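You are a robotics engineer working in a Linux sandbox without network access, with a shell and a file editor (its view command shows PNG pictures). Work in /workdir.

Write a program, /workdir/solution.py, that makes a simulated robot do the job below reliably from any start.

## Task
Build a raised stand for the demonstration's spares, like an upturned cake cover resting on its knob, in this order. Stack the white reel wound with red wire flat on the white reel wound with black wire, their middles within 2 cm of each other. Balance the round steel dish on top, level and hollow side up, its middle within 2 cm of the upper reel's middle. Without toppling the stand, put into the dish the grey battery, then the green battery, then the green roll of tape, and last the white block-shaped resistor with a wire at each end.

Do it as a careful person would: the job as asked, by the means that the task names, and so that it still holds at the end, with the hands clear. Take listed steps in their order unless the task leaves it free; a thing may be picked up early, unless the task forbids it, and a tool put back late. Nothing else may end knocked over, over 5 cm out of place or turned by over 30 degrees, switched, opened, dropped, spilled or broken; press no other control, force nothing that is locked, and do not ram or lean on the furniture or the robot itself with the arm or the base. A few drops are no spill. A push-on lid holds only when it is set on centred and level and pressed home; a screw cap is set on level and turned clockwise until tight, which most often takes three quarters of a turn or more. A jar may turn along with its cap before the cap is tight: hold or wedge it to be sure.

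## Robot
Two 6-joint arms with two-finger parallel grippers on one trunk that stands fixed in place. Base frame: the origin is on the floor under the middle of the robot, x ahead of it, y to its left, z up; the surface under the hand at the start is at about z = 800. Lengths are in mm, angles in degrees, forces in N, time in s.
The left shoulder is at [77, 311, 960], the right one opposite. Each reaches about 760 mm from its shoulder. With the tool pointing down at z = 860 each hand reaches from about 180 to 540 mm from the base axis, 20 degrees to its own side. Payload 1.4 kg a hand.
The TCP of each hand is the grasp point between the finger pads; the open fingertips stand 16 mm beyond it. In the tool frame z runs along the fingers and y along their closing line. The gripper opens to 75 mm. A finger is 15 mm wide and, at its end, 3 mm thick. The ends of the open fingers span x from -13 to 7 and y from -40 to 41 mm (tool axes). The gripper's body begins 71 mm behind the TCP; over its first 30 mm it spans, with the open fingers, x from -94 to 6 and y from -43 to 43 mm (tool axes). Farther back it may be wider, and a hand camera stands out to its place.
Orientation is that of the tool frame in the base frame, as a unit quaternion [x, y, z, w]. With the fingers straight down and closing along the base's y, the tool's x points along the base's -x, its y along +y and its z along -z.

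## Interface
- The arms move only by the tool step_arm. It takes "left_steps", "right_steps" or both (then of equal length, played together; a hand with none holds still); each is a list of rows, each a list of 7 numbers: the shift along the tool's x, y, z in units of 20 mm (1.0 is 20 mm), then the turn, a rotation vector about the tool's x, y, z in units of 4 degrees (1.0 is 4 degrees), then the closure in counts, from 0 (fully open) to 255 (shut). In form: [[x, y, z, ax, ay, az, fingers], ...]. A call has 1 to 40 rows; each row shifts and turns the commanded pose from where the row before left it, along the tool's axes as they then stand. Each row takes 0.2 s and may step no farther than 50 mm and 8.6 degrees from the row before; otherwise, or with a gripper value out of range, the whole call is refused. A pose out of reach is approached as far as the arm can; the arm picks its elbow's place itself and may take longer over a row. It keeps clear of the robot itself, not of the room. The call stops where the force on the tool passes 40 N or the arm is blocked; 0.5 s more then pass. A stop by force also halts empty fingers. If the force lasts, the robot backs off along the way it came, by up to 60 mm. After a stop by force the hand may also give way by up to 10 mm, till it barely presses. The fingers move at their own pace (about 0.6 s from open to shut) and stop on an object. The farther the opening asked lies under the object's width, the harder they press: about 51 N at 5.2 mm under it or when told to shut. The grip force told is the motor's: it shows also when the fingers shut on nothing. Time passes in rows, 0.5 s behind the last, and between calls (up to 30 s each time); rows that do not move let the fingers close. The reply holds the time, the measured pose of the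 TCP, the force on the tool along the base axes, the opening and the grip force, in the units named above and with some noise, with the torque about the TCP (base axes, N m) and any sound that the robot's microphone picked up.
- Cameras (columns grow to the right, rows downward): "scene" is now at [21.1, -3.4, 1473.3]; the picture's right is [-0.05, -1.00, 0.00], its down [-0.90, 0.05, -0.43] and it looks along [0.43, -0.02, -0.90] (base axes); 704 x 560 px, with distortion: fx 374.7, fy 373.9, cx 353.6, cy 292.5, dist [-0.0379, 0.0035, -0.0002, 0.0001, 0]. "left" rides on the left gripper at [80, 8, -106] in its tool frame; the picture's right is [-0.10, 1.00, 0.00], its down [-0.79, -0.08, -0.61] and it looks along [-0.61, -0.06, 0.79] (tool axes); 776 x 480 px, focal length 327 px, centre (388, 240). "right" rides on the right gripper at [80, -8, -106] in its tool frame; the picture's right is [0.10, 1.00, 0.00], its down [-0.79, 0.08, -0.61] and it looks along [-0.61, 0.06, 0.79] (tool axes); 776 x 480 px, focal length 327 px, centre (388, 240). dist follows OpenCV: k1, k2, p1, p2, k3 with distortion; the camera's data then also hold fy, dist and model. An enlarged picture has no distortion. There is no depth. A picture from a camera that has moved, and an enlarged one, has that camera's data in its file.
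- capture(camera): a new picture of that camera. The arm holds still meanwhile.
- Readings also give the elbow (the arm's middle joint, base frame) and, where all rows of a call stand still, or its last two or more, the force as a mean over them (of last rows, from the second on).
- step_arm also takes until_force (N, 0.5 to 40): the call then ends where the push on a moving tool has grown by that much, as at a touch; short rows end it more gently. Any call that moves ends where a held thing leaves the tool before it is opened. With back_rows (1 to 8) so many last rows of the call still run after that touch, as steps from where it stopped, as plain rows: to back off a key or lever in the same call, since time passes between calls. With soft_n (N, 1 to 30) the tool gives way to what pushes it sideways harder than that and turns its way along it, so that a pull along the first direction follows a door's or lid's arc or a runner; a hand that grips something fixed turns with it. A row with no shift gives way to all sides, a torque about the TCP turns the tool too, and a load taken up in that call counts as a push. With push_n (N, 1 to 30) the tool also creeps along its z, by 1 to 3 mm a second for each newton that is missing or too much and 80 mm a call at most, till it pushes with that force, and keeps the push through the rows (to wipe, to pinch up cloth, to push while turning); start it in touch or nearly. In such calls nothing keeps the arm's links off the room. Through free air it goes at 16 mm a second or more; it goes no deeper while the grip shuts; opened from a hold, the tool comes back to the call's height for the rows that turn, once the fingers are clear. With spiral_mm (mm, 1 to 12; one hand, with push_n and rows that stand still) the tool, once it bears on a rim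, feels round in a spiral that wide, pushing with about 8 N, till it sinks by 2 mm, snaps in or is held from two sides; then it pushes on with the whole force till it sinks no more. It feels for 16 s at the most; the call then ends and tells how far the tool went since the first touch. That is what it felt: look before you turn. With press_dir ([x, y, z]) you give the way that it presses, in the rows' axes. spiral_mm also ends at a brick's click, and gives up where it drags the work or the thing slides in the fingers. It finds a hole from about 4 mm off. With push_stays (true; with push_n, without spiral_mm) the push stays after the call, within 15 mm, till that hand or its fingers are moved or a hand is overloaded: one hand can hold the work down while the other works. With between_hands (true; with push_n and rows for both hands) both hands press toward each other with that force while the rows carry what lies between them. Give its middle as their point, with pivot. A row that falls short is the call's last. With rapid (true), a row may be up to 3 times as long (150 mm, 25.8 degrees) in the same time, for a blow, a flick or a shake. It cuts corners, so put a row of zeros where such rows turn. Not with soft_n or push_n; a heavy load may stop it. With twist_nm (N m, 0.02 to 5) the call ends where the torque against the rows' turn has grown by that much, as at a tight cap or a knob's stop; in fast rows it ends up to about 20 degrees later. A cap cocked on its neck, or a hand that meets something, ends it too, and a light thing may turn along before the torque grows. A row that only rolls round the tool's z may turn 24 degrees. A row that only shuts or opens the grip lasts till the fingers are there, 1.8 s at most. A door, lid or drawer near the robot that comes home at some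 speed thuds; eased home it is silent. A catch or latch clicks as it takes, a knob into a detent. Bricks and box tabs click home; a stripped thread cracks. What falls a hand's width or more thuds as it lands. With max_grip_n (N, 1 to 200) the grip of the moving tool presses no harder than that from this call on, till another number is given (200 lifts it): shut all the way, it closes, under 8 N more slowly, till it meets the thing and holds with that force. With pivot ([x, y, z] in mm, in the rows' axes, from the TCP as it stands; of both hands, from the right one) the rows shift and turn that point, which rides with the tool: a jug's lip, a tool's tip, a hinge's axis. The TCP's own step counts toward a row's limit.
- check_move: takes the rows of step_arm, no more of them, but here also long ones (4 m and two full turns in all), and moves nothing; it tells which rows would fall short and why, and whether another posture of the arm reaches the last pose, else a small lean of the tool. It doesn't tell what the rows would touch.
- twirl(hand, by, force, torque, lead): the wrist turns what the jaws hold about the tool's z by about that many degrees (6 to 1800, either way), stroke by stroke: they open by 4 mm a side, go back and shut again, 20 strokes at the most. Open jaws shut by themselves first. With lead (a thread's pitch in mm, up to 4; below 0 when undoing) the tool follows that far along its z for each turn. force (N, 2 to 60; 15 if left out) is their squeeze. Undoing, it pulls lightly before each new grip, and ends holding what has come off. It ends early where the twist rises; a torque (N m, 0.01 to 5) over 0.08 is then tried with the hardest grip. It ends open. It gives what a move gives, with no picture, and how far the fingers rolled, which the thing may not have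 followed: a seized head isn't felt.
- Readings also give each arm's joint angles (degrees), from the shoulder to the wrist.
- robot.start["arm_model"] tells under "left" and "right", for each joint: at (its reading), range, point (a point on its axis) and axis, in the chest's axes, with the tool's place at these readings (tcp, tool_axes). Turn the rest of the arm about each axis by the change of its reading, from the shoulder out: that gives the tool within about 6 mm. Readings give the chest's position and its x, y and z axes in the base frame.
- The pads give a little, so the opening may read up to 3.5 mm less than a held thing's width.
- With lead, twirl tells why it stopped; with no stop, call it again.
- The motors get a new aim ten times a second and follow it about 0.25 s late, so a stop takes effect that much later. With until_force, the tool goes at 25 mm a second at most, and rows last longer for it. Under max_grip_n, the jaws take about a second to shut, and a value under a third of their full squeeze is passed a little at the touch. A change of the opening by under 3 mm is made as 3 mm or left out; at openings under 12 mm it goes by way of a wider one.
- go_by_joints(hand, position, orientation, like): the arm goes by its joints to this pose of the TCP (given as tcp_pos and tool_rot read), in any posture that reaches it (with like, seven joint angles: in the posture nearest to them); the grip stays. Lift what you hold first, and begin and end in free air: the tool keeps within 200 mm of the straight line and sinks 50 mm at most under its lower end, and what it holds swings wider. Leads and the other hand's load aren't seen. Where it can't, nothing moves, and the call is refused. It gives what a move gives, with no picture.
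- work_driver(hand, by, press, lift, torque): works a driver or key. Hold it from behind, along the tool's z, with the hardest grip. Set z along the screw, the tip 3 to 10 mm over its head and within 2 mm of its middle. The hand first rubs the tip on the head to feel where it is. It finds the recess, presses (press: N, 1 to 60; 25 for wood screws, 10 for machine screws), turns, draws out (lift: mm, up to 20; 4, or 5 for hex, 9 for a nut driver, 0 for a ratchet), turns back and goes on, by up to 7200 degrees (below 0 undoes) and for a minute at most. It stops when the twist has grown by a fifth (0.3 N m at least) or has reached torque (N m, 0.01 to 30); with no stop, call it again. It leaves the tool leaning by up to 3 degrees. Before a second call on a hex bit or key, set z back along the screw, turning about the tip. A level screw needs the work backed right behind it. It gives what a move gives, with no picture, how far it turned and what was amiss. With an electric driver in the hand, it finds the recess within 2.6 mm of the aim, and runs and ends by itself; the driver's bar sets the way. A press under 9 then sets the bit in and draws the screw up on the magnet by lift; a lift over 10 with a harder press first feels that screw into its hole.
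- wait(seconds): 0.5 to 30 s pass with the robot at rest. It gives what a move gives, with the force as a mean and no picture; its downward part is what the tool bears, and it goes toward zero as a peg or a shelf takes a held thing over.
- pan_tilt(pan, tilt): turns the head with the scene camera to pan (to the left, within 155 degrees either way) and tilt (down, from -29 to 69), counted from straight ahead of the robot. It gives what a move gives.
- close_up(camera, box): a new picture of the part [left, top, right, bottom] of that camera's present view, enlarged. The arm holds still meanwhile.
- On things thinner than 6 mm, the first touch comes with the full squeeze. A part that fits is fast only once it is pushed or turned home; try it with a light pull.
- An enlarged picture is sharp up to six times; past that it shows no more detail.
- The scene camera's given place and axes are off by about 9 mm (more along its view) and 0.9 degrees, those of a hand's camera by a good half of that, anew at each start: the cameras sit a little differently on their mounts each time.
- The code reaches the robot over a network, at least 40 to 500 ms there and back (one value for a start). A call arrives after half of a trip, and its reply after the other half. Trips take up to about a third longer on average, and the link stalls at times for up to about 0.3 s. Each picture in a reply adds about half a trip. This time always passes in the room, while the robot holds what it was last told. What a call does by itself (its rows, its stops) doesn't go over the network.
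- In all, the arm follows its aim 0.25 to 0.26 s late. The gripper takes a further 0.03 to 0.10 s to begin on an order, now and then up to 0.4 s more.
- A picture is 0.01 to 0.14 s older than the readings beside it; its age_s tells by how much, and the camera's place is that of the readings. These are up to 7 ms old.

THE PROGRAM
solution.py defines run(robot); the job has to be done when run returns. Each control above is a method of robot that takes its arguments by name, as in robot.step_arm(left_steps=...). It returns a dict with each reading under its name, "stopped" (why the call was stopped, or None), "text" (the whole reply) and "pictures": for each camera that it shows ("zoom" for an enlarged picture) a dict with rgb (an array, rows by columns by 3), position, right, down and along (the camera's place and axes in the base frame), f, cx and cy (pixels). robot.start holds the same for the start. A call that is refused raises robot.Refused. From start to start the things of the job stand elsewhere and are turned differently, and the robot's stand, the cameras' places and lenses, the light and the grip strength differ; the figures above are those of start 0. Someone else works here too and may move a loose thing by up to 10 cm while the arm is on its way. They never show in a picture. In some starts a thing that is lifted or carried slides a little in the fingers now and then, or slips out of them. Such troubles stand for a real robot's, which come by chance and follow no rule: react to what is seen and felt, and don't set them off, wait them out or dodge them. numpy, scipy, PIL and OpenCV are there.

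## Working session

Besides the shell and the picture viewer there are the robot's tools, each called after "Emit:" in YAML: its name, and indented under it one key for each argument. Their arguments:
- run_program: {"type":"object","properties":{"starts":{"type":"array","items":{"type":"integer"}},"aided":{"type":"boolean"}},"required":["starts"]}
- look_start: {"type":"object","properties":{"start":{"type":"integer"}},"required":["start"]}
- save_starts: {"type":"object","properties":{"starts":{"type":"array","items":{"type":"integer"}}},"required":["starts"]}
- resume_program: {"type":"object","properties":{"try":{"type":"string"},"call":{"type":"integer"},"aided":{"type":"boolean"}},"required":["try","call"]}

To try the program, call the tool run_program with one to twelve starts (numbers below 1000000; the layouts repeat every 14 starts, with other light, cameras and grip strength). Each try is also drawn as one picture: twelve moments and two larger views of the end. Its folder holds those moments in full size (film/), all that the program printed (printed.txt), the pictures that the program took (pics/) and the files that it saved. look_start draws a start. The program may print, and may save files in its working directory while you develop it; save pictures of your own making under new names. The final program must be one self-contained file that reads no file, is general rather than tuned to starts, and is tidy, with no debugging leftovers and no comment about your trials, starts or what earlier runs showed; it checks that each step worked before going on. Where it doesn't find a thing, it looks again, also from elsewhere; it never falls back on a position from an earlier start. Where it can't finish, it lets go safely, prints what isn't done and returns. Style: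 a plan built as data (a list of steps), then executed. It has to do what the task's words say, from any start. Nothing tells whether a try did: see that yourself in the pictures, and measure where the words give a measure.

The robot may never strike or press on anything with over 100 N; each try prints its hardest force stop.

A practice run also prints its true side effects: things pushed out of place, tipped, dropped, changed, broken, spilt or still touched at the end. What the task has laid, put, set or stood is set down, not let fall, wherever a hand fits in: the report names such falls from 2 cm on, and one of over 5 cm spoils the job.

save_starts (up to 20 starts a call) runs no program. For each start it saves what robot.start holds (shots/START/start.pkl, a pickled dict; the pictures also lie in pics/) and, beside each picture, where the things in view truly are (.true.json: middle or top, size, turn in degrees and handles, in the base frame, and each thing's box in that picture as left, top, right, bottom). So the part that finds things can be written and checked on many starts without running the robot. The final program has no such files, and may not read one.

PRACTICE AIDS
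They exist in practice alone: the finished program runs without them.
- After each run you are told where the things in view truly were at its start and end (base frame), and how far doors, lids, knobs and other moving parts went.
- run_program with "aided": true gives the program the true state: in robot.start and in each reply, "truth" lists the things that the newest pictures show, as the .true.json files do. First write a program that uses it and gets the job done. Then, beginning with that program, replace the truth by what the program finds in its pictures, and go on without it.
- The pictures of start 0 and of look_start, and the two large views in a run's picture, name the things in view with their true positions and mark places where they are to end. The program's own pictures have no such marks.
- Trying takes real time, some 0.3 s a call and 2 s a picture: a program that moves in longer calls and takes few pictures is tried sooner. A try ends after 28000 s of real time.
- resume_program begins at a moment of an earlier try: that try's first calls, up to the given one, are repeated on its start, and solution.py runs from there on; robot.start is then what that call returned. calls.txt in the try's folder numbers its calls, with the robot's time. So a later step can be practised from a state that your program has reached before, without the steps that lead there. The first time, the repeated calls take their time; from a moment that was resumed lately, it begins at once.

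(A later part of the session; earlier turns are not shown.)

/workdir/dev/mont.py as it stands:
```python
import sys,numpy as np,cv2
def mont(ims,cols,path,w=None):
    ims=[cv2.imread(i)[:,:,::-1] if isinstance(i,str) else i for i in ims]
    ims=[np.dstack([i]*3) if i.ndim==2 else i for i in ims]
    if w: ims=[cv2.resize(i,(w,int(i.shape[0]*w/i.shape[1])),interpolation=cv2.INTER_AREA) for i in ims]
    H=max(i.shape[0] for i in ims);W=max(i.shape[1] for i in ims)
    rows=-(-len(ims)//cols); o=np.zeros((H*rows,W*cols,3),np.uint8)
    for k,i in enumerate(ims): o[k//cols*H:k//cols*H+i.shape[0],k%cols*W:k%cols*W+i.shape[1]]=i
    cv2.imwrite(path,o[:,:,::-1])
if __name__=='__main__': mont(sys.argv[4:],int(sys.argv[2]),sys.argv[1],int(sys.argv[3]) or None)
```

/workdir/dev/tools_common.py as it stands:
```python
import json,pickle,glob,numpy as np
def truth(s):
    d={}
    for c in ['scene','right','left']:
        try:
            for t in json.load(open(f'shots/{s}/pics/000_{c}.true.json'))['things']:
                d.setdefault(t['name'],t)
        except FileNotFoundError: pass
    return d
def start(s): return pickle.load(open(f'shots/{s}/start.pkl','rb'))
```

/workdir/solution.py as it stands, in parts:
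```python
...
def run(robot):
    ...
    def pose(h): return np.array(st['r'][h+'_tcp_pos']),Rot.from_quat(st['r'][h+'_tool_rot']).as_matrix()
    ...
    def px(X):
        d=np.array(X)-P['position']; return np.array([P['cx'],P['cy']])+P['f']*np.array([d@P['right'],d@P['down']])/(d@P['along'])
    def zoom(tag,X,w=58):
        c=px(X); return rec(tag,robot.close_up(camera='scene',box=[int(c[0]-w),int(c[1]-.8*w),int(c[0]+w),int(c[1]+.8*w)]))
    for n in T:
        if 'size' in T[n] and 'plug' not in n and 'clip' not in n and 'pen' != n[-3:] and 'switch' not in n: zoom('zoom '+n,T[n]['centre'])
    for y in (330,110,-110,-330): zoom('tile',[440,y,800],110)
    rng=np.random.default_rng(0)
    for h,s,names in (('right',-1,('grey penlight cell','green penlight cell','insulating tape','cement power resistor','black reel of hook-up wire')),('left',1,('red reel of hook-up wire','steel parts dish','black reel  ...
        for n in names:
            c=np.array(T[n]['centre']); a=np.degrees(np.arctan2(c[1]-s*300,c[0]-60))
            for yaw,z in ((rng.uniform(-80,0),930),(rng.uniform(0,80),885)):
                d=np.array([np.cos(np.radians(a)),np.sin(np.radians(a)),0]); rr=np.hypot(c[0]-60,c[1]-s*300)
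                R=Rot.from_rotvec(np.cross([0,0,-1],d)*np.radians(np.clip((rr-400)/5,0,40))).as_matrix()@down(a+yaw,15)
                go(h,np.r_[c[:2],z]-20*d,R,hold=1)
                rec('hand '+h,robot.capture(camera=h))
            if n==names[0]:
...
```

View /tmp/a.png

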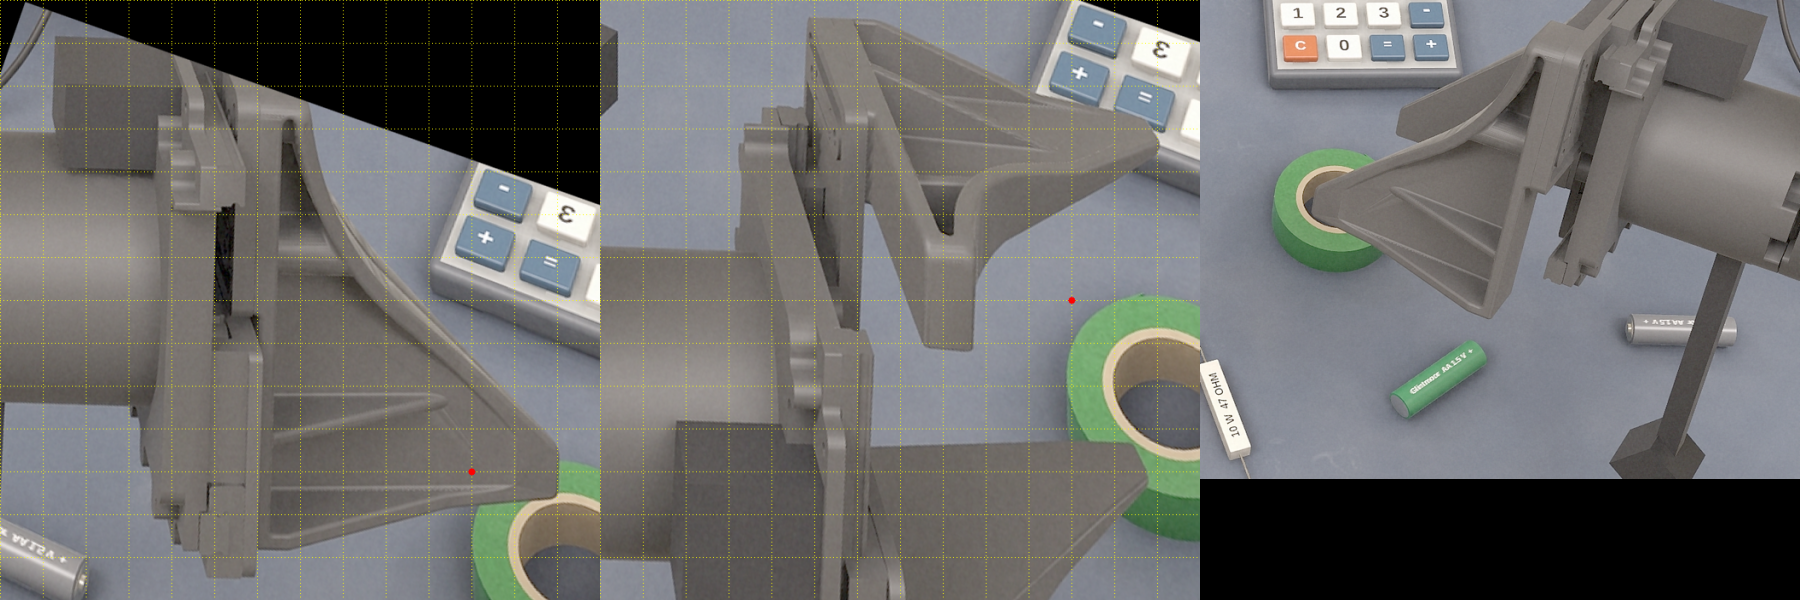

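```bash
cd /workdir; cat > /tmp/a.py <<'E'
import sys; sys.path.insert(0,'dev')
from tools_common import *; import cv2
np.set_printoptions(precision=2,suppress=True,linewidth=200)
for s in range(20):
    st=start(s)
    for c in ['scene','right']:
        p=st['pictures'][c]; im=p['rgb'].astype(float)
        H,W=im.shape[:2]; v,u=np.mgrid[:H,:W]
        d=(u-p['cx'])[...,None]/p['f']*p['right']+(v-p['cy'])[...,None]/p['f']*p['down']+p['along']
        X=p['position']+d*((800-p['position'][2])/d[...,2])[...,None]
        m=(X[...,0]>320)&(X[...,0]<560)&(abs(X[...,1])<450)&(im[...,2]>im[...,0]*1.08)&(im[...,2]>35)
        t=np.median(im[m],0); b=cv2.GaussianBlur(im,(0,0),1)/t
        w=((b[...,0]-b[...,2])/b.mean(2))[m]
        o=f'{s:2d} {c:5s} {t} sh {np.percentile(b.mean(2)[m],[5,95])} w {np.percentile(w,[5,95])} n {np.median(abs(im-cv2.GaussianBlur(im,(0,0),1.5))[m]):.1f}'
        for T in json.load(open(f'shots/{s}/pics/000_{c}.true.json'))['things']:
            if 'box' in T and T['name'][:4] in('grey','blac') and 'plug' not in T['name'] and 'lead' not in T['name']:
                x=T['box']; q=im[x[1]:x[3],x[0]:x[2]].reshape(-1,3)/t
                q=q[np.argsort(q[:,0]-q[:,2])[int(-.35*len(q)):]]
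                o+=f" {T['name'][:4]} {np.median(q,0)}"
        print(o)
E
python3 /tmp/a.py
```

```text
 0 scene [58. 63. 67.] sh [0.79 1.17] w [-0.04  0.03] n 0.7 blac [3.33 2.94 2.43]
 0 right [ 87.  93. 101.] sh [0.76 1.17] w [-0.04  0.02] n 1.5 blac [2.93 2.73 2.37]
 1 scene [ 89.  92. 101.] sh [0.75 1.18] w [-0.02  0.04] n 0.7 blac [2.83 2.53 2.08]
 1 right [122. 128. 141.] sh [0.78 1.16] w [-0.03  0.03] n 1.0 blac [2.08 1.98 1.75]
 2 scene [ 87.  93. 103.] sh [0.73 1.12] w [-0.03  0.06] n 0.7 blac [2.71 2.42 1.98] grey [0.99 0.9  0.77]
 2 right [102. 106. 115.] sh [0.73 1.13] w [-0.02  0.03] n 1.0 blac [2.49 2.39 1.99] grey [1.29 1.2  1.05]
 3 scene [ 92.  95. 103.] sh [0.8  1.12] w [-0.03  0.03] n 1.0 blac [2.71 2.57 2.26] grey [1.34 1.23 1.09]
 3 right [120. 123. 133.] sh [0.8  1.06] w [-0.03  0.02] n 0.8 grey [1.15 1.06 0.93]
 4 scene [76. 78. 86.] sh [0.75 1.17] w [-0.04  0.03] n 1.0 blac [2.86 2.58 2.09] grey [1.38 1.27 1.1 ]
 4 right [111. 117. 130.] sh [0.69 1.13] w [-0.03  0.03] n 1.1 blac [2.3  2.17 1.94] grey [1.35 1.26 1.12]
 5 scene [90. 93. 98.] sh [0.92 1.09] w [0.01 0.03] n 1.0 blac [2.83 2.51 2.01] grey [1.43 1.29 1.09]
 5 right [ 97. 105. 108.] sh [0.72 1.1 ] w [-0.02  0.03] n 1.0 blac [2.47 2.33 2.01] grey [1.3  1.19 1.06]
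 6 scene [60. 65. 73.] sh [0.74 1.13] w [-0.03  0.07] n 0.8 blac [2.92 2.57 2.07] grey [0.75 0.68 0.62]
 6 right [78. 80. 87.] sh [0.72 1.14] w [-0.03  0.02] n 0.5 blac [2.81 2.5  2.06] grey [1.27 1.16 1.02]
 7 scene [69. 77. 89.] sh [0.71 1.17] w [-0.04  0.06] n 0.8 blac [3.09 2.71 2.2 ] grey [1.36 1.23 1.09]
 7 right [ 83.  95. 106.] sh [0.82 1.17] w [-0.04  0.04] n 0.6 grey [1.31 1.21 1.07]
 8 scene [72. 76. 84.] sh [0.76 1.17] w [-0.04  0.03] n 0.7 blac [2.88 2.58 2.1 ] grey [1.26 1.16 1.01]
 8 right [105. 108. 115.] sh [0.64 1.16] w [-0.01  0.03] n 1.3 blac [2.26 2.06 1.82] grey [1.47 1.33 1.15]
 9 scene [60. 61. 66.] sh [0.79 1.18] w [-0.02  0.03] n 1.1 blac [3.08 2.75 2.23]
 9 right [78. 80. 86.] sh [0.74 1.12] w [-0.01  0.03] n 1.1 blac [2.94 2.61 2.12] grey [1.67 1.5  1.26]
10 scene [72. 76. 86.] sh [0.76 1.18] w [-0.03  0.03] n 1.1 blac [3.28 2.92 2.41] grey [1.77 1.61 1.39]
10 right [107. 114. 129.] sh [0.74 1.13] w [-0.02  0.04] n 1.4 grey [1.31 1.2  1.06]
11 scene [64. 66. 71.] sh [0.81 1.14] w [0.   0.04] n 1.2 blac [3.41 3.   2.41] grey [1.36 1.23 1.03]
11 right [ 52. 126.  63.] sh [0.82 1.25] w [-0.02  0.13] n 1.4 grey [2.92 1.06 1.92]
12 scene [70. 73. 78.] sh [0.78 1.1 ] w [-0.02  0.03] n 1.1 blac [2.99 2.63 2.13]
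12 right [ 92.  95. 100.] sh [0.67 1.08] w [-0.02  0.02] n 1.5 blac [2.76 2.47 2.02]
13 scene [58. 61. 65.] sh [0.78 1.23] w [-0.05  0.02] n 1.6 blac [3.38 3.02 2.49] grey [1.25 1.15 1.02]
13 right [84. 86. 91.] sh [0.59 1.1 ] w [-0.01  0.02] n 1.0 blac [2.99 2.8  2.31] grey [1.19 1.07 0.9 ]
14 scene [67. 71. 78.] sh [0.73 1.15] w [-0.03  0.05] n 1.6 blac [3.22 2.89 2.37] grey [1.37 1.27 1.13]
14 right [79. 82. 87.] sh [0.82 1.11] w [-0.01  0.03] n 0.9 blac [1.65 1.44 1.14] grey [1.37 1.22 1.07]
15 scene [63. 65. 73.] sh [0.73 1.11] w [-0.03  0.04] n 0.6 blac [2.95 2.63 2.12]
15 right [80. 85. 97.] sh [0.72 1.11] w [-0.04  0.03] n 1.2 blac [2.84 2.52 2.06] grey [1.1  1.01 0.92]
16 scene [67. 71. 76.] sh [0.74 1.27] w [-0.05  0.03] n 0.6 blac [2.69 2.38 1.92] grey [1.4  1.28 1.12]
16 right [105. 109. 115.] sh [0.56 1.08] w [0.01 0.03] n 0.8 blac [2.29 2.   1.61] grey [1.18 1.06 0.9 ]
17 scene [86. 92. 97.] sh [0.78 1.1 ] w [-0.03  0.03] n 1.4 blac [2.95 2.76 2.33] grey [1.31 1.2  1.04]
17 right [132. 139. 146.] sh [0.82 1.07] w [-0.02  0.02] n 0.8 grey [1.15 1.06 0.94]
18 scene [70. 73. 78.] sh [0.77 1.14] w [-0.04  0.03] n 1.1 blac [2.92 2.59 2.13] grey [1.26 1.12 0.99]
18 right [ 95.  98. 103.] sh [0.67 1.11] w [-0.01  0.01] n 0.8 blac [2.68 2.47 2.03] grey [1.46 1.32 1.15]
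19 scene [63. 69. 77.] sh [0.75 1.13] w [-0.03  0.05] n 0.9 blac [3.08 2.75 2.21] grey [1.37 1.28 1.12]
19 right [ 89.  94. 103.] sh [0.71 1.12] w [-0.03  0.04] n 1.4 blac [2.83 2.56 2.11] grey [1.31 1.22 1.08]
```

```bash
cd /workdir; mkdir -p src; cat > src/a_head.py <<'E'
"""Stack two reels, balance a dish on them and put four spares into the dish.

Lengths are in mm and angles in degrees. The head camera maps the bench. The arms'
readings are only roughly true, so each hand finds its own place in that map from
its camera before it takes or leaves anything.
"""
from dataclasses import dataclass, field

import cv2
import numpy as np
from scipy import ndimage
from scipy.spatial.transform import Rotation

TABLE = 800.0
UP = np.array([0.0, 0.0, 1.0])
E
cat > src/b_geom.py <<'E'


# ---------------------------------------------------------------- geometry

def turn(vector):
    """Rotation matrix of a rotation vector."""
    return Rotation.from_rotvec(np.radians(vector)).as_matrix()


def turn_of(matrix):
    """Rotation vector of a rotation matrix."""
    return np.degrees(Rotation.from_matrix(matrix).as_rotvec())


def length(vector):
    return float(np.linalg.norm(vector))


def heading(angle):
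    return np.array([np.cos(np.radians(angle)), np.sin(np.radians(angle)), 0.0])


def bearing(vector):
    return float(np.degrees(np.arctan2(vector[1], vector[0])))


class Pose:
    """A rigid frame: place p and axes R (as columns)."""

    def __init__(self, p=(0, 0, 0), R=None):
        self.p = np.array(p, float)
        self.R = np.eye(3) if R is None else np.array(R, float)

    def __matmul__(self, other):
        return Pose(self.p + self.R @ other.p, self.R @ other.R)

    def __call__(self, points):
        return np.asarray(points, float) @ self.R.T + self.p

    def inverse(self):
        return Pose(-self.R.T @ self.p, self.R.T)

    def moved(self, shift, by=(0, 0, 0)):
        return Pose(self.p + shift, turn(by) @ self.R)

    def minus(self, other):
        """The shift and the turn that lead from the other pose to this one."""
        return np.r_[self.p - other.p, turn_of(self.R @ other.R.T)]

    @property
    def yaw(self):
        return bearing(self.R[:, 0])

    @property
    def tilt(self):
        return float(np.degrees(np.arccos(np.clip(self.R[2, 2], -1, 1))))


def ring(radius, z, count=48):
    angles = np.linspace(0, 2 * np.pi, count, endpoint=False)
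    return np.c_[radius * np.cos(angles), radius * np.sin(angles), np.full(count, float(z))]


def block(xs, ys, zs):
    return np.array([[x, y, z] for x in xs for y in ys for z in zs], float)


def lying_cylinder(radius, half):
    return np.vstack([ring(radius, x, 24)[:, [2, 0, 1]] for x in (-half, half)]) + radius * UP
E
cat > src/c_shapes.py <<'E'


# ---------------------------------------------------------------- the things

@dataclass
class Outline:
    """The convex outline of some points: `channel` is higher inside it (sign 1) or lower (-1)."""
    points: np.ndarray
    channel: str
    sign: int = 1


@dataclass
class Shape:
    """A kind of thing. Its origin is the middle of its foot; a long thing lies along its x."""
    half: tuple
    height: float
    colour: str
    outlines: list
    round: bool = False

    @property
    def hull(self):
        if self.round:
            return np.vstack([ring(self.half[0], z, 24) for z in (0, self.height)])
        x, y = self.half
        return block((-x, x), (-y, y), (0, self.height))


REEL = Shape((27, 27), 24, "white", round=True, outlines=[
    Outline(ring(27, 24), "bright"), Outline(ring(5.5, 24), "bright", -1)])
DISH = Shape((73, 73), 42, "other", round=True, outlines=[Outline(ring(73, 42, 96), "warm")])
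TAPE = Shape((31, 31), 19, "green", round=True, outlines=[
    Outline(np.vstack([ring(31, 0), ring(31, 19)]), "green"), Outline(ring(19, 19), "green", -1)])
GREY_CELL = Shape((25, 7), 14, "grey", [Outline(lying_cylinder(7, 24.5), "tint")])
GREEN_CELL = Shape((25, 7), 14, "green", [Outline(lying_cylinder(7, 24.5), "tint")])
RESISTOR = Shape((24, 5), 9, "white", [Outline(block((-24, 24), (-5, 5), (0, 9)), "tint")])

SHAPES = {"black reel": REEL, "red reel": REEL, "dish": DISH, "tape": TAPE,
          "grey battery": GREY_CELL, "green battery": GREEN_CELL, "resistor": RESISTOR}


@dataclass
class Body:
    """Something whose pose is fitted; `slack` is how far it may be from `prior` (3 shifts, 3 turns)."""
    pose: Pose
    slack: tuple = (0, 0, 0, 0, 0, 0)
    outlines: list = field(default_factory=list)
    prior: Pose = None
    match: float = 0.0
    seen: float = 0.0

    def __post_init__(self):
        self.prior = self.prior or self.pose
E
cat > src/d_vision.py <<'E'


# ---------------------------------------------------------------- pictures

def ramp(value, low, high):
    return np.clip((value - low) / (high - low), 0, 1).astype(np.float32)


def camera_pose(picture):
    axes = np.column_stack([picture[axis] for axis in ("right", "down", "along")])
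    return Pose(picture["position"], Rotation.from_matrix(axes).as_matrix())


class View:
    """An undistorted picture, its colours measured against those of the bench top."""

    def __init__(self, picture, camera):
        self.camera = camera
        self.f = picture["f"]
        self.centre = np.array([picture["cx"], picture["cy"]]) - 0.5
        self.rgb = picture["rgb"].astype(np.float32)
        self.size = np.array(self.rgb.shape[1::-1])
        self.clear = np.ones(self.rgb.shape[:2], np.uint8)
        r, g, b = cv2.split(cv2.GaussianBlur(self.rgb, (0, 0), 0.7) / self.bench_colour())
        bright = (r + g + b) / 3
        warm, green = r - b, g - (r + b) / 2
        tint = np.maximum(warm, green) / (bright + 0.1)
        self.channels = {"bright": bright / 4, "warm": np.minimum(warm, 0.45) * 1.5, "green": green,
                         "tint": np.minimum(tint, 0.25) * 2}
        other = ramp(np.maximum(tint, -warm / (bright + 0.1) - 0.1), 0.06, 0.13)
        greenish = ramp(green / (bright + 0.1), 0.15, 0.3)
        red = ramp((r - g) / (bright + 0.1), 0.35, 0.6)
        plain = ramp(warm / (bright + 0.1), 0.05, 0.11) * (1 - greenish) * (1 - red)
        white = ramp(bright, 1.45, 1.8)
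        self.colours = {"other": other, "green": greenish, "red": red, "white": plain * white,
                        "grey": plain * (1 - ramp(bright, 1.7, 2.1)) * ramp(bright, 0.45, 0.65)}

    def bench_colour(self):
        """The bench top is the bluest of the large areas."""
        pixels = cv2.blur(self.rgb, (5, 5))[::4, ::4].reshape(-1, 3) + 1
        r, g, b = np.log(pixels).T
        usable = (pixels.min(1) > 25) & (pixels.max(1) < 240) & (abs(g - (r + b) / 2) < 0.12)
        usable &= b - r < 0.45
        if usable.sum() < 100:
            return np.median(pixels, 0)
        blue = (b - r)[usable]
        return np.median(pixels[usable][abs(blue - np.percentile(blue, 85) + 0.02) < 0.05], 0)

    def project(self, points):
        local = self.camera.pose.inverse()(points)
        return self.centre + self.f * local[..., :2] / np.maximum(local[..., 2:], 1.0)

    def sample(self, image, pixels):
        pixels = np.clip(pixels, -10, 5000).astype(np.float32)
        return cv2.remap(image, pixels[..., 0], pixels[..., 1], cv2.INTER_LINEAR)

    def region(self, points, grow=0):
        """Mask of what the convex hull of the points covers."""
        mask = np.zeros_like(self.clear)
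        hull = cv2.convexHull(np.clip(self.project(points), -9000, 9000).astype(np.int32))
        cv2.fillConvexPoly(mask, hull, 1)
        if grow:
            cv2.polylines(mask, [hull], True, int(grow > 0), 2 * abs(grow))
        return mask > 0

    def hide(self, points, grow=5):
        self.clear[self.region(points, grow)] = 0

    def trace(self, outline, pose):
        """Points along the outline as seen from here, with their pixels and outward normals."""
        points = pose(outline.points)
        pixels = self.project(points)
        order = cv2.convexHull(pixels.astype(np.float32), returnPoints=False)[:, 0]
        order = np.r_[order, order[0]]
        points, pixels = points[order], pixels[order]
        sides = np.diff(pixels, axis=0)
        run = np.r_[0, np.cumsum(np.linalg.norm(sides, axis=1) + 1e-6)]
        count = int(np.clip(run[-1] / 4, 8, 120))
        at = (np.arange(count) + 0.5) * run[-1] / count
        side = np.searchsorted(run, at) - 1
        share = ((at - run[side]) / np.diff(run)[side])[:, None]
        points = points[side] * (1 - share) + points[side + 1] * share
        normals = sides[side][:, ::-1] * [1, -1] / np.diff(run)[side, None]
        return points, self.project(points), normals

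    def edges(self, outline, pose, reach):
        """For each point of the outline: how far out the picture's edge is, if it is found at all."""
        points, pixels, normals = self.trace(outline, pose)
        steps = np.arange(-reach - 2, reach + 2.1, 0.5)
        lines = pixels[:, None] + steps[:, None] * normals[:, None]
        along = normals[:, None, ::-1] * [-1, 1]
        profile = sum(self.sample(self.channels[outline.channel], lines + k * along) for k in (-1.5, 0, 1.5))
        fall = -outline.sign * ndimage.gaussian_filter1d(profile / 3, 1.6, axis=1, order=1)[:, 3:-3] * 2
        steps = steps[3:-3]
        peak = (fall[:, 1:-1] >= fall[:, :-2]) & (fall[:, 1:-1] > fall[:, 2:]) & (fall[:, 1:-1] > 0.018)
        merit = peak * fall[:, 1:-1] / (1 + (steps[1:-1] / reach) ** 2)
        best, rows = merit.argmax(1) + 1, np.arange(len(points))
        before, top, after = (fall[rows, best + k] for k in (-1, 0, 1))
        offset = steps[best] + 0.25 * (before - after) / np.minimum(before - 2 * top + after, -1e-9)
        visible = self.sample(self.clear, lines).min(1) > 0
        return points, pixels + np.clip(offset, -99, 99)[:, None] * normals, normals, visible, merit.max(1) > 0


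def fit(sightings, reaches=(8, 5, 3, 2, 2)):
    """Move cameras and bodies until the outlines lie on the edges; a sighting is (view, body)."""
    bodies = list({id(b): b for view, body in sightings for b in (view.camera, body)}.values())
    column = {id(body): 6 * k for k, body in enumerate(bodies)}
    traces = [(view, body, outline) for view, body in sightings for outline in body.outlines]
    slack = np.r_[np.concatenate([body.slack for body in bodies]), np.full(len(traces), 0.4)]
    free = slack > 0
    swell = np.zeros(len(traces))
    for reach in reaches:
        found = []
        for view, body, outline in traces:
            points, *rest = view.edges(outline, body.pose, reach)
            found.append((body.pose.inverse()(points), *rest))
        for _ in range(3):
            off = np.r_[np.concatenate([body.pose.minus(body.prior) for body in bodies]), swell]
            stiffness = np.where(free, 1 / np.maximum(slack, 1e-6) ** 2, 0)
            normal, pull = np.diag(stiffness), -stiffness * off
            tally = {id(body): np.zeros(3) for body in bodies}
            for k, ((view, body, _), (local, edge, normals, visible, hit)) in enumerate(zip(traces, found)):
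                points, camera = body.pose(local), view.camera.pose
                miss = ((edge - view.project(points)) * normals).sum(1) - swell[k]
                x = camera.inverse()(points)
                slope = np.c_[normals, -(normals * x[:, :2]).sum(1) / x[:, 2]] * view.f / x[:, 2:]
                slope = slope @ camera.R.T
                rows = np.zeros((len(points), len(slack)))
                for who, sign in ((body, 1), (view.camera, -1)):
                    lever = np.radians(np.cross(points - who.pose.p, slope))
                    rows[:, column[id(who)]:column[id(who)] + 6] = sign * np.c_[slope, lever]
                rows[:, 6 * len(bodies) + k] = 1
                weight = visible * hit / (1 + (miss / (0.3 * reach)) ** 2) ** 2
                normal += rows.T @ (rows * weight[:, None])
                pull += rows.T @ (weight * miss)
                tally[id(body)] += (visible & hit & (abs(miss) < 1.3)).sum(), visible.sum(), len(visible)
            step = np.zeros(len(slack))
            step[free] = np.linalg.solve(normal[np.ix_(free, free)], pull[free])
            for k, body in enumerate(bodies):
                body.pose = body.pose.moved(step[6 * k:6 * k + 3], step[6 * k + 3:6 * k + 6])
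            swell += step[6 * len(bodies):]
    for body in bodies:
        good, visible, total = tally[id(body)]
        body.match, body.seen = good / max(visible, 1), visible / max(total, 1)


def search(view, shape, centre, half, foot=TABLE, count=3):
    """The likeliest poses of a shape that rests at height `foot`, within `half` (x, y) of `centre`."""
    cell = 3.0 if shape is DISH else 1.5
    margin = shape.half[0] + 18
    xs, ys = (np.arange(c - h - margin, c + h + margin, cell) for c, h in zip(centre, half))
    level = foot + shape.height * (1.0 if shape.round else 0.6)
    pixels = view.project(np.stack(np.broadcast_arrays(xs[:, None], ys, level), -1))
    known = view.sample(view.clear, pixels).astype(np.float32)
    own = view.sample(view.colours[shape.colour], pixels) * known
    alien = own if shape.round or shape.colour == "green" else view.sample(view.colours["other"], pixels) * known
    span = np.arange(-int(margin / cell), int(margin / cell) + 1) * cell
    dx, dy = np.meshgrid(span, span, indexing="ij")

    def mean(image, kernel):
        kernel = kernel.astype(np.float32) / kernel.sum()
        cover = cv2.filter2D(known, -1, kernel, borderType=cv2.BORDER_CONSTANT)
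        return cv2.filter2D(image, -1, kernel, borderType=cv2.BORDER_CONSTANT) / (cover + 1e-3), cover

    yaws = [0] if shape.round else list(range(0, 180, 10))
    scores = []
    for yaw in yaws:
        c, s, _ = heading(yaw)
        if shape.round:
            out = np.hypot(dx, dy) - shape.half[0]
        else:
            out = np.maximum(abs(c * dx + s * dy) - shape.half[0], abs(c * dy - s * dx) - shape.half[1])
        hollow = (out < -10) & (shape is TAPE)
        inside, cover = mean(own, (out < -1) & ~hollow)
        around, _ = mean(alien, (out > 5) & (out < 12) | hollow & (out < -15))
        scores.append((inside - around) * ramp(cover, 0.3, 0.7))
    scores = np.array(scores)
    score, poses = scores.max(0), []
    while len(poses) < count and score.max() > 0.3:
        i, j = np.unravel_index(score.argmax(), score.shape)
        poses.append((float(score[i, j]), Pose((xs[i], ys[j], foot), turn(UP * yaws[scores[:, i, j].argmax()]))))
        score = np.where(np.hypot(xs[:, None] - xs[i], ys - ys[j]) < 1.3 * shape.half[0], 0, score)
    return poses
E
cat > dev/lib.py <<'E'
import sys,glob,types,pickle,numpy as np,cv2
sys.path.insert(0,'/workdir/dev')
from mont import mont
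np.set_printoptions(precision=2,suppress=True,linewidth=200)
src=''.join(open(f).read() for f in sorted(glob.glob('/workdir/src/*.py')))
S=types.ModuleType('S'); sys.modules['S']=S; open('/tmp/built.py','w').write(src); exec(compile(src,'/tmp/built.py','exec'),S.__dict__)
NAMES={'red reel':'red reel of hook-up wire','black reel':'black reel of hook-up wire','dish':'steel parts dish','tape':'insulating tape','grey battery':'grey penlight cell','green battery':'green penlight cell','resistor':'cement power resistor'}
def true_poses(tr):
    T={t['name']:t for t in tr}
    return {n:S.Pose([*T[m]['centre'][:2],T[m]['foot_top_z'][0]],S.turn([0,0,T[m]['yaw']])) for n,m in NAMES.items() if m in T}
def draw(view,bodies,im=None):
    im=np.clip(255*(view.rgb/255.)**.7,0,255).astype(np.uint8) if im is None else im
    im[view.clear==0]//=2
    for b in bodies:
        for o in b.outlines:
            pts,e,n,vis,hit=view.edges(o,b.pose,2); px=view.project(pts)
            for p,q,v,h in zip(px,e,vis,hit):
                if v: cv2.circle(im,(int(p[0]*16),int(p[1]*16)),16,(0,255,0) if h and np.linalg.norm(p-q)<1.5 else (255,0,0),-1,cv2.LINE_AA,4)
    return im
E
cat > /tmp/a.py <<'E'
from lib import *
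for run in ('004_start0','005_start1','006_start10'):
    L=pickle.load(open(f'runs/{run}/log.pkl','rb'))
    T=true_poses([r for k,r in L if k=='scene'][0]['truth'])
    cam=None; sg=[]; B={}
    for k,r in L:
        for n,m in NAMES.items():
            if k=='zoom '+m:
                z=r['pictures']['zoom']; cam=cam or S.Body(S.camera_pose(z),(10,10,10,1,1,1)); v=S.View(z,cam)
                c=S.search(v,S.SHAPES[n],T[n].p[:2],(60,60))
                b=S.Body(c[0][1],(30,30,0,0,0,0 if S.SHAPES[n].round else 20),S.SHAPES[n].outlines); B[n]=b; sg.append((v,b))
                S.fit([(S.View(z,S.Body(cam.pose)),b)])
                print(n,[round(x[0],2) for x in c],b.pose.minus(T[n])[[0,1,5]],b.match)
    for n in B: B[n].prior=T[n] if S.SHAPES[n].round else S.Pose(T[n].p,B[n].pose.R); B[n].slack=(.3,.3,0,0,0,B[n].slack[5])
    # move smoothly to truth
    for sl in (10,3,1,.3):
        for n in B: B[n].slack=(sl,sl,0,0,0,B[n].slack[5])
        S.fit(sg)
    print(cam.pose.minus(cam.prior))
    for n,b in B.items():
        v=[v for v,x in sg if x is b][0]; o=[]
        for ol in b.outlines:
            pts,e,nr,vis,hit=v.edges(ol,b.pose,8); d=((e-v.project(pts))*nr).sum(1)[vis&hit]/v.f*np.linalg.norm(b.pose.p-cam.pose.p); o.append(np.percentile(d,[10,50,90]))
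        print('  ',n,b.pose.minus(T[n])[[0,1,5]],round(b.match,2),*o)
    mont([draw(v,[b])[80:480,120:600] for v,b in sg],4,f'/tmp/{run}.png')
E
PYTHONPATH=dev python3 /tmp/a.py
```

```text
Traceback (most recent call last):
  File "/tmp/a.py", line 1, in <module>
    from lib import *
  File "/workdir/dev/lib.py", line 1, in <module>
    import sys,glob,types,pickle,numpy as np,cv2
ModuleNotFoundError: No module named 'cv2'
```

View /tmp/005_start1.png

```text
The path /tmp/005_start1.png does not exist. Please provide a valid path.
```

```bash
cd /workdir; echo $PYTHONPATH; cat > py <<'E'
#!/bin/bash
PYTHONPATH=/workdir/dev:$PYTHONPATH exec python3 "$@"
E
chmod +x py; time ./py /tmp/a.py
```

```text
red reel [0.88] [  5.3   -4.89 150.  ] 0.9923664122137404
black reel [0.87, 0.64, 0.32] [  2.77  -6.58 -18.  ] 0.9632352941176471
dish [1.0] [ 5.85 -3.08 90.  ] 0.21666666666666667
grey battery [0.88, 0.42] [  0.45 -10.61 179.25] 0.9647058823529412
green battery [0.89] [ -0.94 -10.44  -0.67] 0.9333333333333333
tape [0.84] [ 1.51 -8.87 50.  ] 0.5948717948717949
resistor [0.85] [  0.11  -8.19 179.36] 0.9767441860465116
[ -2.84  -2.54 -11.06   0.34  -0.46   0.69]
   red reel [  0.5   -0.47 150.  ] 1.0 [-0.09 -0.02  0.07] [0.28 0.35 0.42]
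   black reel [  0.2   -0.13 -18.  ] 0.96 [-0.05  0.03  0.53] [0.25 0.36 0.41]
   dish [-0.81  0.6  90.  ] 0.23 [0.35 1.34 2.53]
   grey battery [ -0.26   0.12 179.64] 0.83 [-0.67  0.11  0.3 ]
   green battery [0.32 0.01 0.11] 0.86 [-0.34  0.53  0.58]
   tape [-0.08 -0.11 50.  ] 0.6 [-0.08 -0.03  0.03] [1.14 1.27 1.46]
   resistor [  0.13  -0.01 179.97] 0.97 [0.07 0.43 0.49]
red reel [0.9] [  2.5   -6.59 160.  ] 0.9423076923076923
black reel [0.85, 0.72] [-2.4  -9.12 90.  ] 0.9908256880733946
dish [0.98] [ -2.79  -6.47 -84.  ] 0.425
grey battery [0.96, 0.62] [ -4.93 -15.82  -0.1 ] 1.0
green battery [0.91] [ -7.46 -19.52  -1.19] 0.7945205479452054
tape [0.84] [ -2.45 -11.8  -77.  ] 0.6488095238095238
resistor [0.82, 0.61, 0.49] [ -4.15  -9.93 179.58] 0.8888888888888888
[14.23 -3.97 -5.38  0.5   0.56  1.03]
   red reel [  0.21  -0.13 160.  ] 1.0 [-0.01  0.18  0.43] [-0.    0.32  0.52]
   black reel [ 0.11  0.21 90.  ] 1.0 [-0.09  0.12  0.24] [0.04 0.34 0.5 ]
   dish [ -0.46  -0.13 -84.  ] 0.31 [0.59 1.87 2.33]
   grey battery [-0.35 -0.02  0.59] 0.93 [-0.33  0.09  0.28]
   green battery [ 0.14 -0.18 -0.41] 0.89 [-0.1   0.63  0.68]
   tape [ -0.12   0.3  -77.  ] 0.64 [-0.18 -0.09 -0.  ] [1.11 1.26 1.46]
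   resistor [   0.47   -0.04 -179.61] 0.95 [0.32 0.38 0.72]
red reel [0.89] [   0.12    2.61 -125.  ] 1.0
black reel [0.82] [  2.86   0.5  -25.  ] 0.8391608391608392
dish [1.0] [  1.37  -1.98 -95.  ] 0.26666666666666666
grey battery [0.88] [5.53 0.39 1.08] 0.8736842105263158
green battery [0.9, 0.83, 0.71] [   3.78    1.   -179.67] 0.8791208791208791
tape [0.86] [  4.29   1.2  -58.  ] 0.5939086294416244
resistor [0.87, 0.61, 0.37] [3.56 0.09 1.01] 0.9885057471264368
[ 4.43  9.32  4.03 -0.37  0.62 -0.74]
   red reel [   0.11    0.03 -125.  ] 1.0 [-0.18 -0.09  0.13] [0.33 0.37 0.46]
   black reel [  0.07   0.47 -25.  ] 0.97 [-0.06  0.09  0.43] [0.16 0.4  0.56]
   dish [ -0.18  -0.97 -95.  ] 0.32 [0.35 1.26 2.39]
   grey battery [ 0.05 -0.33  0.56] 0.87 [-0.63  0.21  0.29]
   green battery [  0.03   0.26 179.58] 0.87 [-0.28  0.47  0.52]
   tape [ -0.15   0.21 -58.  ] 0.59 [-0.06  0.02  0.1 ] [1.13 1.26 1.48]
   resistor [0.07 0.33 0.42] 0.95 [-0.05  0.31  0.37]
real	0m3.097s
user	0m2.791s
sys	0m0.444s
```

View /tmp/005_start1.png

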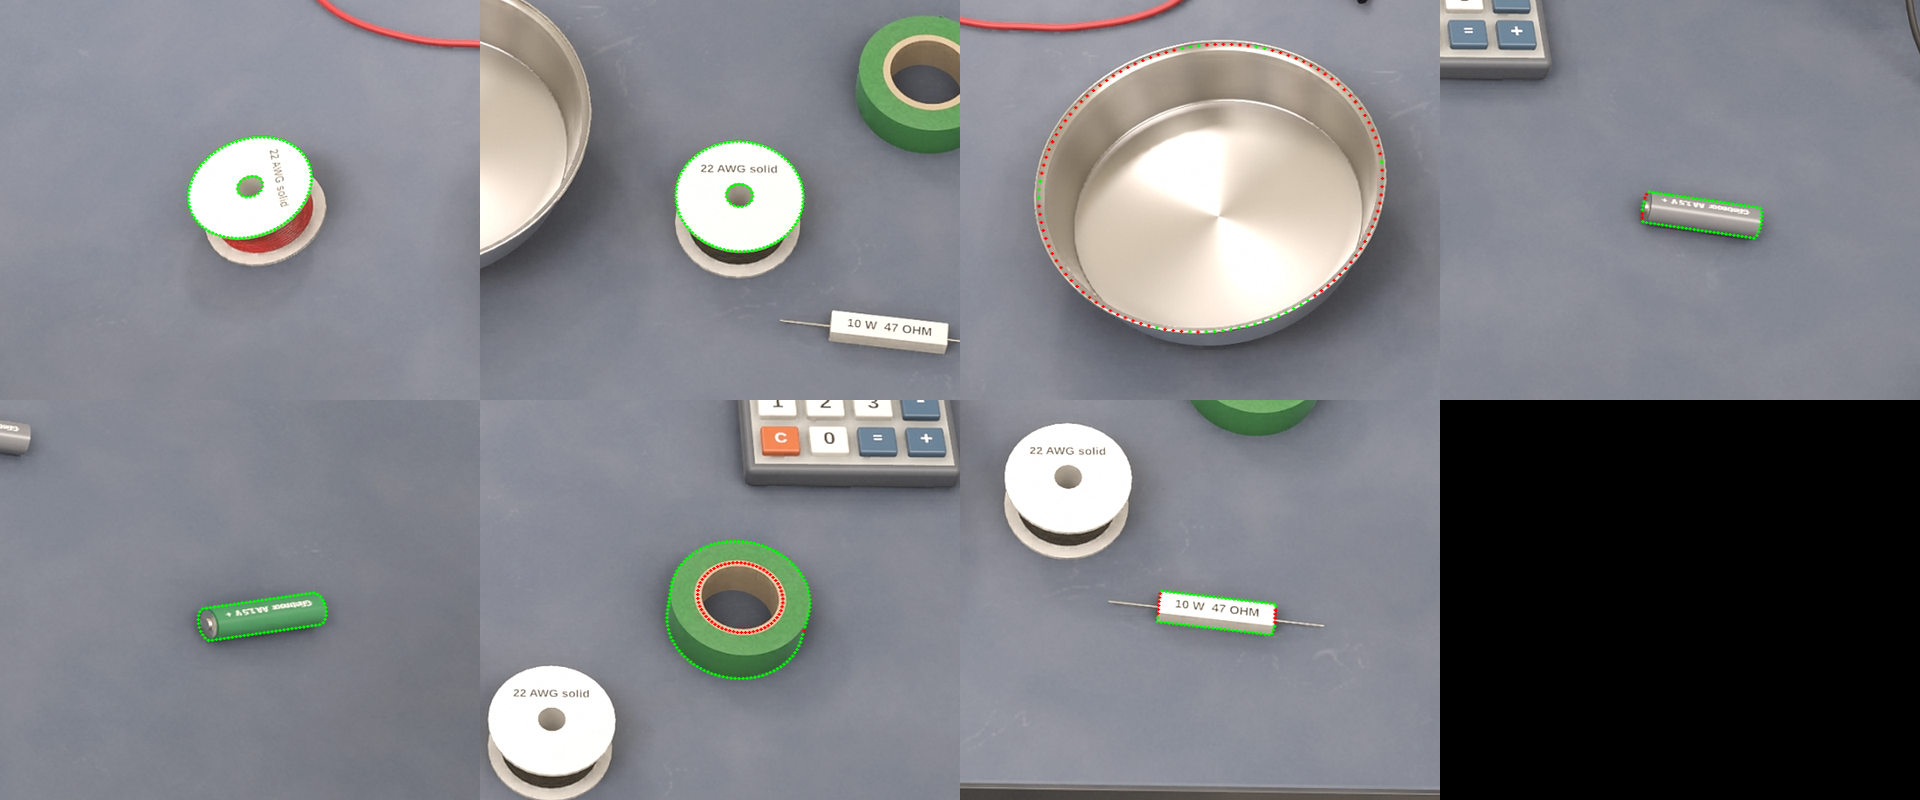

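```bash
cd /workdir; sed -i 's/ring(5.5, 24)/ring(5.85, 24)/; s/ring(19, 19)/ring(20.25, 19)/; s/lying_cylinder(7, 24.5)/lying_cylinder(7.2, 24.6)/; s/ring(73, 42, 96), "warm"/ring(74.7, 41, 96), "tint"/; s/Shape((73, 73)/Shape((75, 75)/' src/c_shapes.py
cat >> src/c_shapes.py <<'E'


def hand_parts(opening):
    """Convex pieces of a hand, in its tool frame: the two fingers and the plate behind them."""
    finger = np.array([[5, 0, 16], [-5, 0, 16], [5, 3, 16], [-5, 3, 16], [-30, 0, -8], [-60, 0, -36],
                       [-60, 22, -45], [8, 0, -48], [8, 24, -45]]) + [0, opening / 2, 0]
    return [finger, finger * [1, -1, 1], block((-94, 8), (-60, 60), (-48, -75))]
E
cat > /tmp/a.py <<'E'
from lib import *
from scipy.spatial.transform import Rotation as Rot
out={}
for run in ('005_start1','006_start10'):
    L=pickle.load(open(f'runs/{run}/log.pkl','rb'))
    T=true_poses([r for k,r in L if k=='scene'][0]['truth'])
    cam=None; sg=[]; B={}
    for k,r in L:
        for n,m in NAMES.items():
            if k=='zoom '+m:
                z=r['pictures']['zoom']; cam=cam or S.Body(S.camera_pose(z),(10,10,10,1,1,1)); v=S.View(z,cam)
                c=S.search(v,S.SHAPES[n],T[n].p[:2],(60,60))
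                b=S.Body(c[0][1],(30,30,0,0,0,0 if S.SHAPES[n].round else 20),S.SHAPES[n].outlines); B[n]=b; sg.append((v,b))
                S.fit([(S.View(z,S.Body(cam.pose)),b)])
    for n in B: B[n].prior=T[n] if S.SHAPES[n].round else S.Pose(T[n].p,B[n].pose.R)
    for sl in (10,3,1,.3):
        for n in B: B[n].slack=(sl,sl,0,0,0,B[n].slack[5])
        S.fit(sg)
    ims=[];data=[]
    for k,r in L:
        if k.startswith('hand '):
            h=k[5:]; z=r['pictures'][h]; cam=S.Body(S.camera_pose(z),(20,20,20,5,5,5)); v=S.View(z,cam)
            tool=S.Pose(r[h+'_tcp_pos'],Rot.from_quat(r[h+'_tool_rot']).as_matrix())
            for p in S.hand_parts(75): v.hide(tool(p),14)
            # coarse
            P=[];U=[]
            for n in B:
                px=v.project(B[n].pose.p)
                if (px>0).all() and (px<v.size).all() and np.linalg.norm(B[n].pose.p-cam.pose.p)<380:
                    c=S.search(v,S.SHAPES[n],B[n].pose.p[:2],(30,30))
                    if c and c[0][0]>.5:
                        c=min([x for x in c if x[0]>.5],key=lambda x:np.linalg.norm(x[1].p-B[n].pose.p)); top=[0,0,S.SHAPES[n].height*.8]
                        P.append(B[n].pose(top));U.append(v.project(c[1](top)))
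            from scipy.optimize import least_squares
            def res(x):
                cam.pose=cam.prior.moved(x[:3],x[3:]); return np.r_[((v.project(np.array(P))-U)/3).ravel(),x[:3]/6,x[3:]/3]
            res(least_squares(res,np.zeros(6),loss='soft_l1').x)
            bs={n:S.Body(b.pose,(.3,.3,0,0,0,.3),b.outlines) for n,b in B.items() if (cam.pose.inverse()(b.pose.p))[2]>60}
            S.fit([(v,b) for b in bs.values()],(10,8,5,3,2,2))
            true=cam.pose@cam.prior.inverse()@tool
            print(h,len(P),true.minus(tool),'tool',(tool.inverse()@true).minus(S.Pose()),[f'{b.match:.1f}' for n,b in bs.items() if b.seen>.2])
            data.append((h,r[h+'_joint angles'],tool,true,r['cmd'][h],sum(b.match*b.seen for b in bs.values())))
            ims.append(draw(v,bs.values()))
    out[run]=(L[0][1]['arm_model'],[(a,b,(c.p,c.R),(d.p,d.R),e,f) for a,b,c,d,e,f in data])
    mont(ims[0:16:3],2,f'/tmp/{run}.png')
pickle.dump(out,open('/tmp/pnp.pkl','wb'))
E
./py /tmp/a.py
```

```text
right 2 [-3.94  1.09  6.03 -1.21  0.86  1.58] tool [ 1.59 -0.41 -7.1   0.81  0.32 -1.99] ['1.0', '1.0', '1.0']
right 3 [-4.06 -0.92  7.57 -1.79  0.85  1.35] tool [ 0.92  0.41 -8.58  0.68  1.42 -1.81] ['1.0', '1.0', '0.9', '1.0']
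right 1 [-0.51  1.79 -4.89 -0.27  0.75  2.1 ] tool [ 2.96 -0.57  4.28  0.19 -0.28 -2.22] ['0.9']
right 2 [-3.12  2.29  7.   -0.73  1.09  1.69] tool [ 1.6   1.46 -7.7   0.49  0.88 -1.89] ['1.0', '1.0', '1.0']
right 2 [-4.22 -1.66  4.81 -2.39  0.2   1.23] tool [ 1.44 -0.65 -6.42  1.44  0.64 -2.19] ['1.0', '0.8', '1.0']
right 3 [-1.81 -3.46  5.82 -2.16 -0.73  1.44] tool [ 1.06  0.55 -6.9  -0.14  1.78 -2.02] ['1.0', '1.0', '1.0', '1.0']
right 5 [-1.06 -2.4   5.08 -1.98 -0.01  1.62] tool [-0.12 -2.38 -5.2   1.52  0.07 -2.06] ['0.6', '1.0', '0.9', '0.9', '1.0', '1.0']
right 2 [ 1.52 -3.27  5.82 -2.23 -0.67  2.07] tool [ 1.66 -1.52 -6.47  0.04  2.22 -2.19] ['1.0', '1.0', '0.6']
right 4 [-1.96 -3.34  3.44 -2.23 -0.06  1.52] tool [ 0.22 -2.86 -4.32  1.41  0.15 -2.3 ] ['0.6', '1.0', '0.9', '0.9', '1.0']
right 2 [ 0.35 -3.5   5.14 -2.79 -1.18  1.66] tool [ 1.63 -0.18 -6.01 -0.56  2.62 -2.18] ['1.0', '1.0', '1.0']
left 2 [-1.46 -1.79  7.4  -0.16 -1.73 -1.56] tool [-1.29 -2.09 -7.36  0.15 -1.72  1.57] ['1.0', '0.9', '0.9', '1.0']
left 2 [-1.27 -2.54  9.03  0.24 -1.27 -1.54] tool [-1.55 -2.61 -8.96  0.21 -1.26  1.56] ['1.0', '1.0']
left 3 [-2.84 -2.02  6.71 -0.25 -1.21 -1.45] tool [-1.63 -3.14 -6.68  0.08 -1.16  1.51] ['0.7', '0.9', '1.0', '0.8', '1.0', '0.8']
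left 4 [-3.64 -2.98  7.59 -0.18 -1.51 -1.7 ] tool [-1.06 -4.29 -7.76  0.29 -1.43  1.75] ['0.9', '0.9', '0.9', '1.0', '0.9']
left 3 [-5.42 -2.04  5.47  0.22 -1.93 -1.34] tool [-2.69 -5.05 -5.54 -0.83 -0.88  2.03] ['0.8', '0.8', '1.0', '0.7']
left 3 [-5.51 -2.2   6.62  0.25 -1.58 -1.51] tool [-0.34 -5.11 -7.27  0.09 -1.14  1.88] ['0.9', '0.9', '0.9', '1.0', '1.0']
right 2 [-3.33 -4.76 -9.36 -1.77  4.15 -0.61] tool [ 3.54 -5.74  8.71  3.31  3.12 -0.22] ['0.9', '1.0', '1.0']
right 3 [-0.04 -6.   -9.93 -2.26  4.44 -0.59] tool [ 5.34 -5.21  8.89  0.15  4.99  0.52] ['1.0', '1.0', '0.7', '0.8', '1.0', '1.0']
right 3 [ -1.24 -10.62  -8.79  -2.67   2.97  -0.24] tool [-5.09 -7.65 10.35  3.91 -0.26 -0.8 ] ['0.8', '0.9', '1.0']
right 3 [  2.32 -12.4   -9.78  -3.53   3.54  -0.59] tool [  5.72 -12.14   8.64   1.74   4.72   0.12] ['1.0', '0.7', '0.6', '0.9', '1.0', '1.0', '1.0']
right 1 [  3.01  -9.66 -14.72  -3.22   3.9   -0.83] tool [  5.9  -10.99  12.78   2.69   4.36  -0.24] ['0.9', '1.0']
right 3 [  5.1   -6.86 -13.08  -3.74   3.06  -0.71] tool [11.55 -0.83 10.49 -3.31  3.44  1.  ] ['1.0', '0.9', '1.0']
right 6 [  4.09 -14.64 -11.12  -4.27   2.79  -0.69] tool [  0.97 -15.21  11.06   3.94   3.29  -0.4 ] ['1.0', '1.0', '0.8', '0.9', '1.0', '0.6']
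right 2 [  7.08 -12.45 -10.37  -4.86   1.92  -0.3 ] tool [15.63 -5.11  6.5  -2.33  4.63  0.75] ['1.0', '1.0', '1.0']
right 2 [  6.13 -14.28 -15.82  -4.12   2.75  -0.74] tool [  2.64 -17.52  13.34   3.89   3.09  -0.67] ['0.6', '0.9', '1.0', '1.0', '1.0', '1.0']
right 2 [  7.98 -10.13 -13.79  -4.8    1.39  -0.91] tool [16.55  1.53  8.95 -3.27  3.78  0.95] ['1.0', '1.0', '1.0']
left 1 [ 4.27 -2.93  2.92  4.06  1.15  4.68] tool [-5.15 -2.65 -1.33 -5.32  1.45 -3.05] ['1.0']
left 1 [ 2.76 -0.7   3.55  4.03  1.82 -0.9 ] tool [-3.64 -1.24 -2.43 -3.73  0.99  2.34] ['1.0']
left 2 [ 7.36 -2.01  1.81  3.37 -2.43 -5.78] tool [-7.51  2.26  0.05 -2.59 -0.23  6.62] ['0.9', '0.9', '1.0']
left 3 [ 6.97 -1.46  3.01  3.68 -1.98 -5.81] tool [-7.61  0.97 -1.03 -2.44 -0.61  6.7 ] ['0.8', '0.9', '0.8', '0.9', '1.0']
left 4 [ 7.18 -5.38  3.88  3.66 -4.04 -4.87] tool [-9.13  3.49  0.07 -2.9   0.63  6.68] ['1.0', '1.0', '1.0']
left 3 [ 6.64 -2.25  3.62  4.23 -3.26 -4.95] tool [-7.87  0.42 -0.38 -2.61 -1.08  6.71] ['0.9', '0.9', '0.9', '1.0']
```

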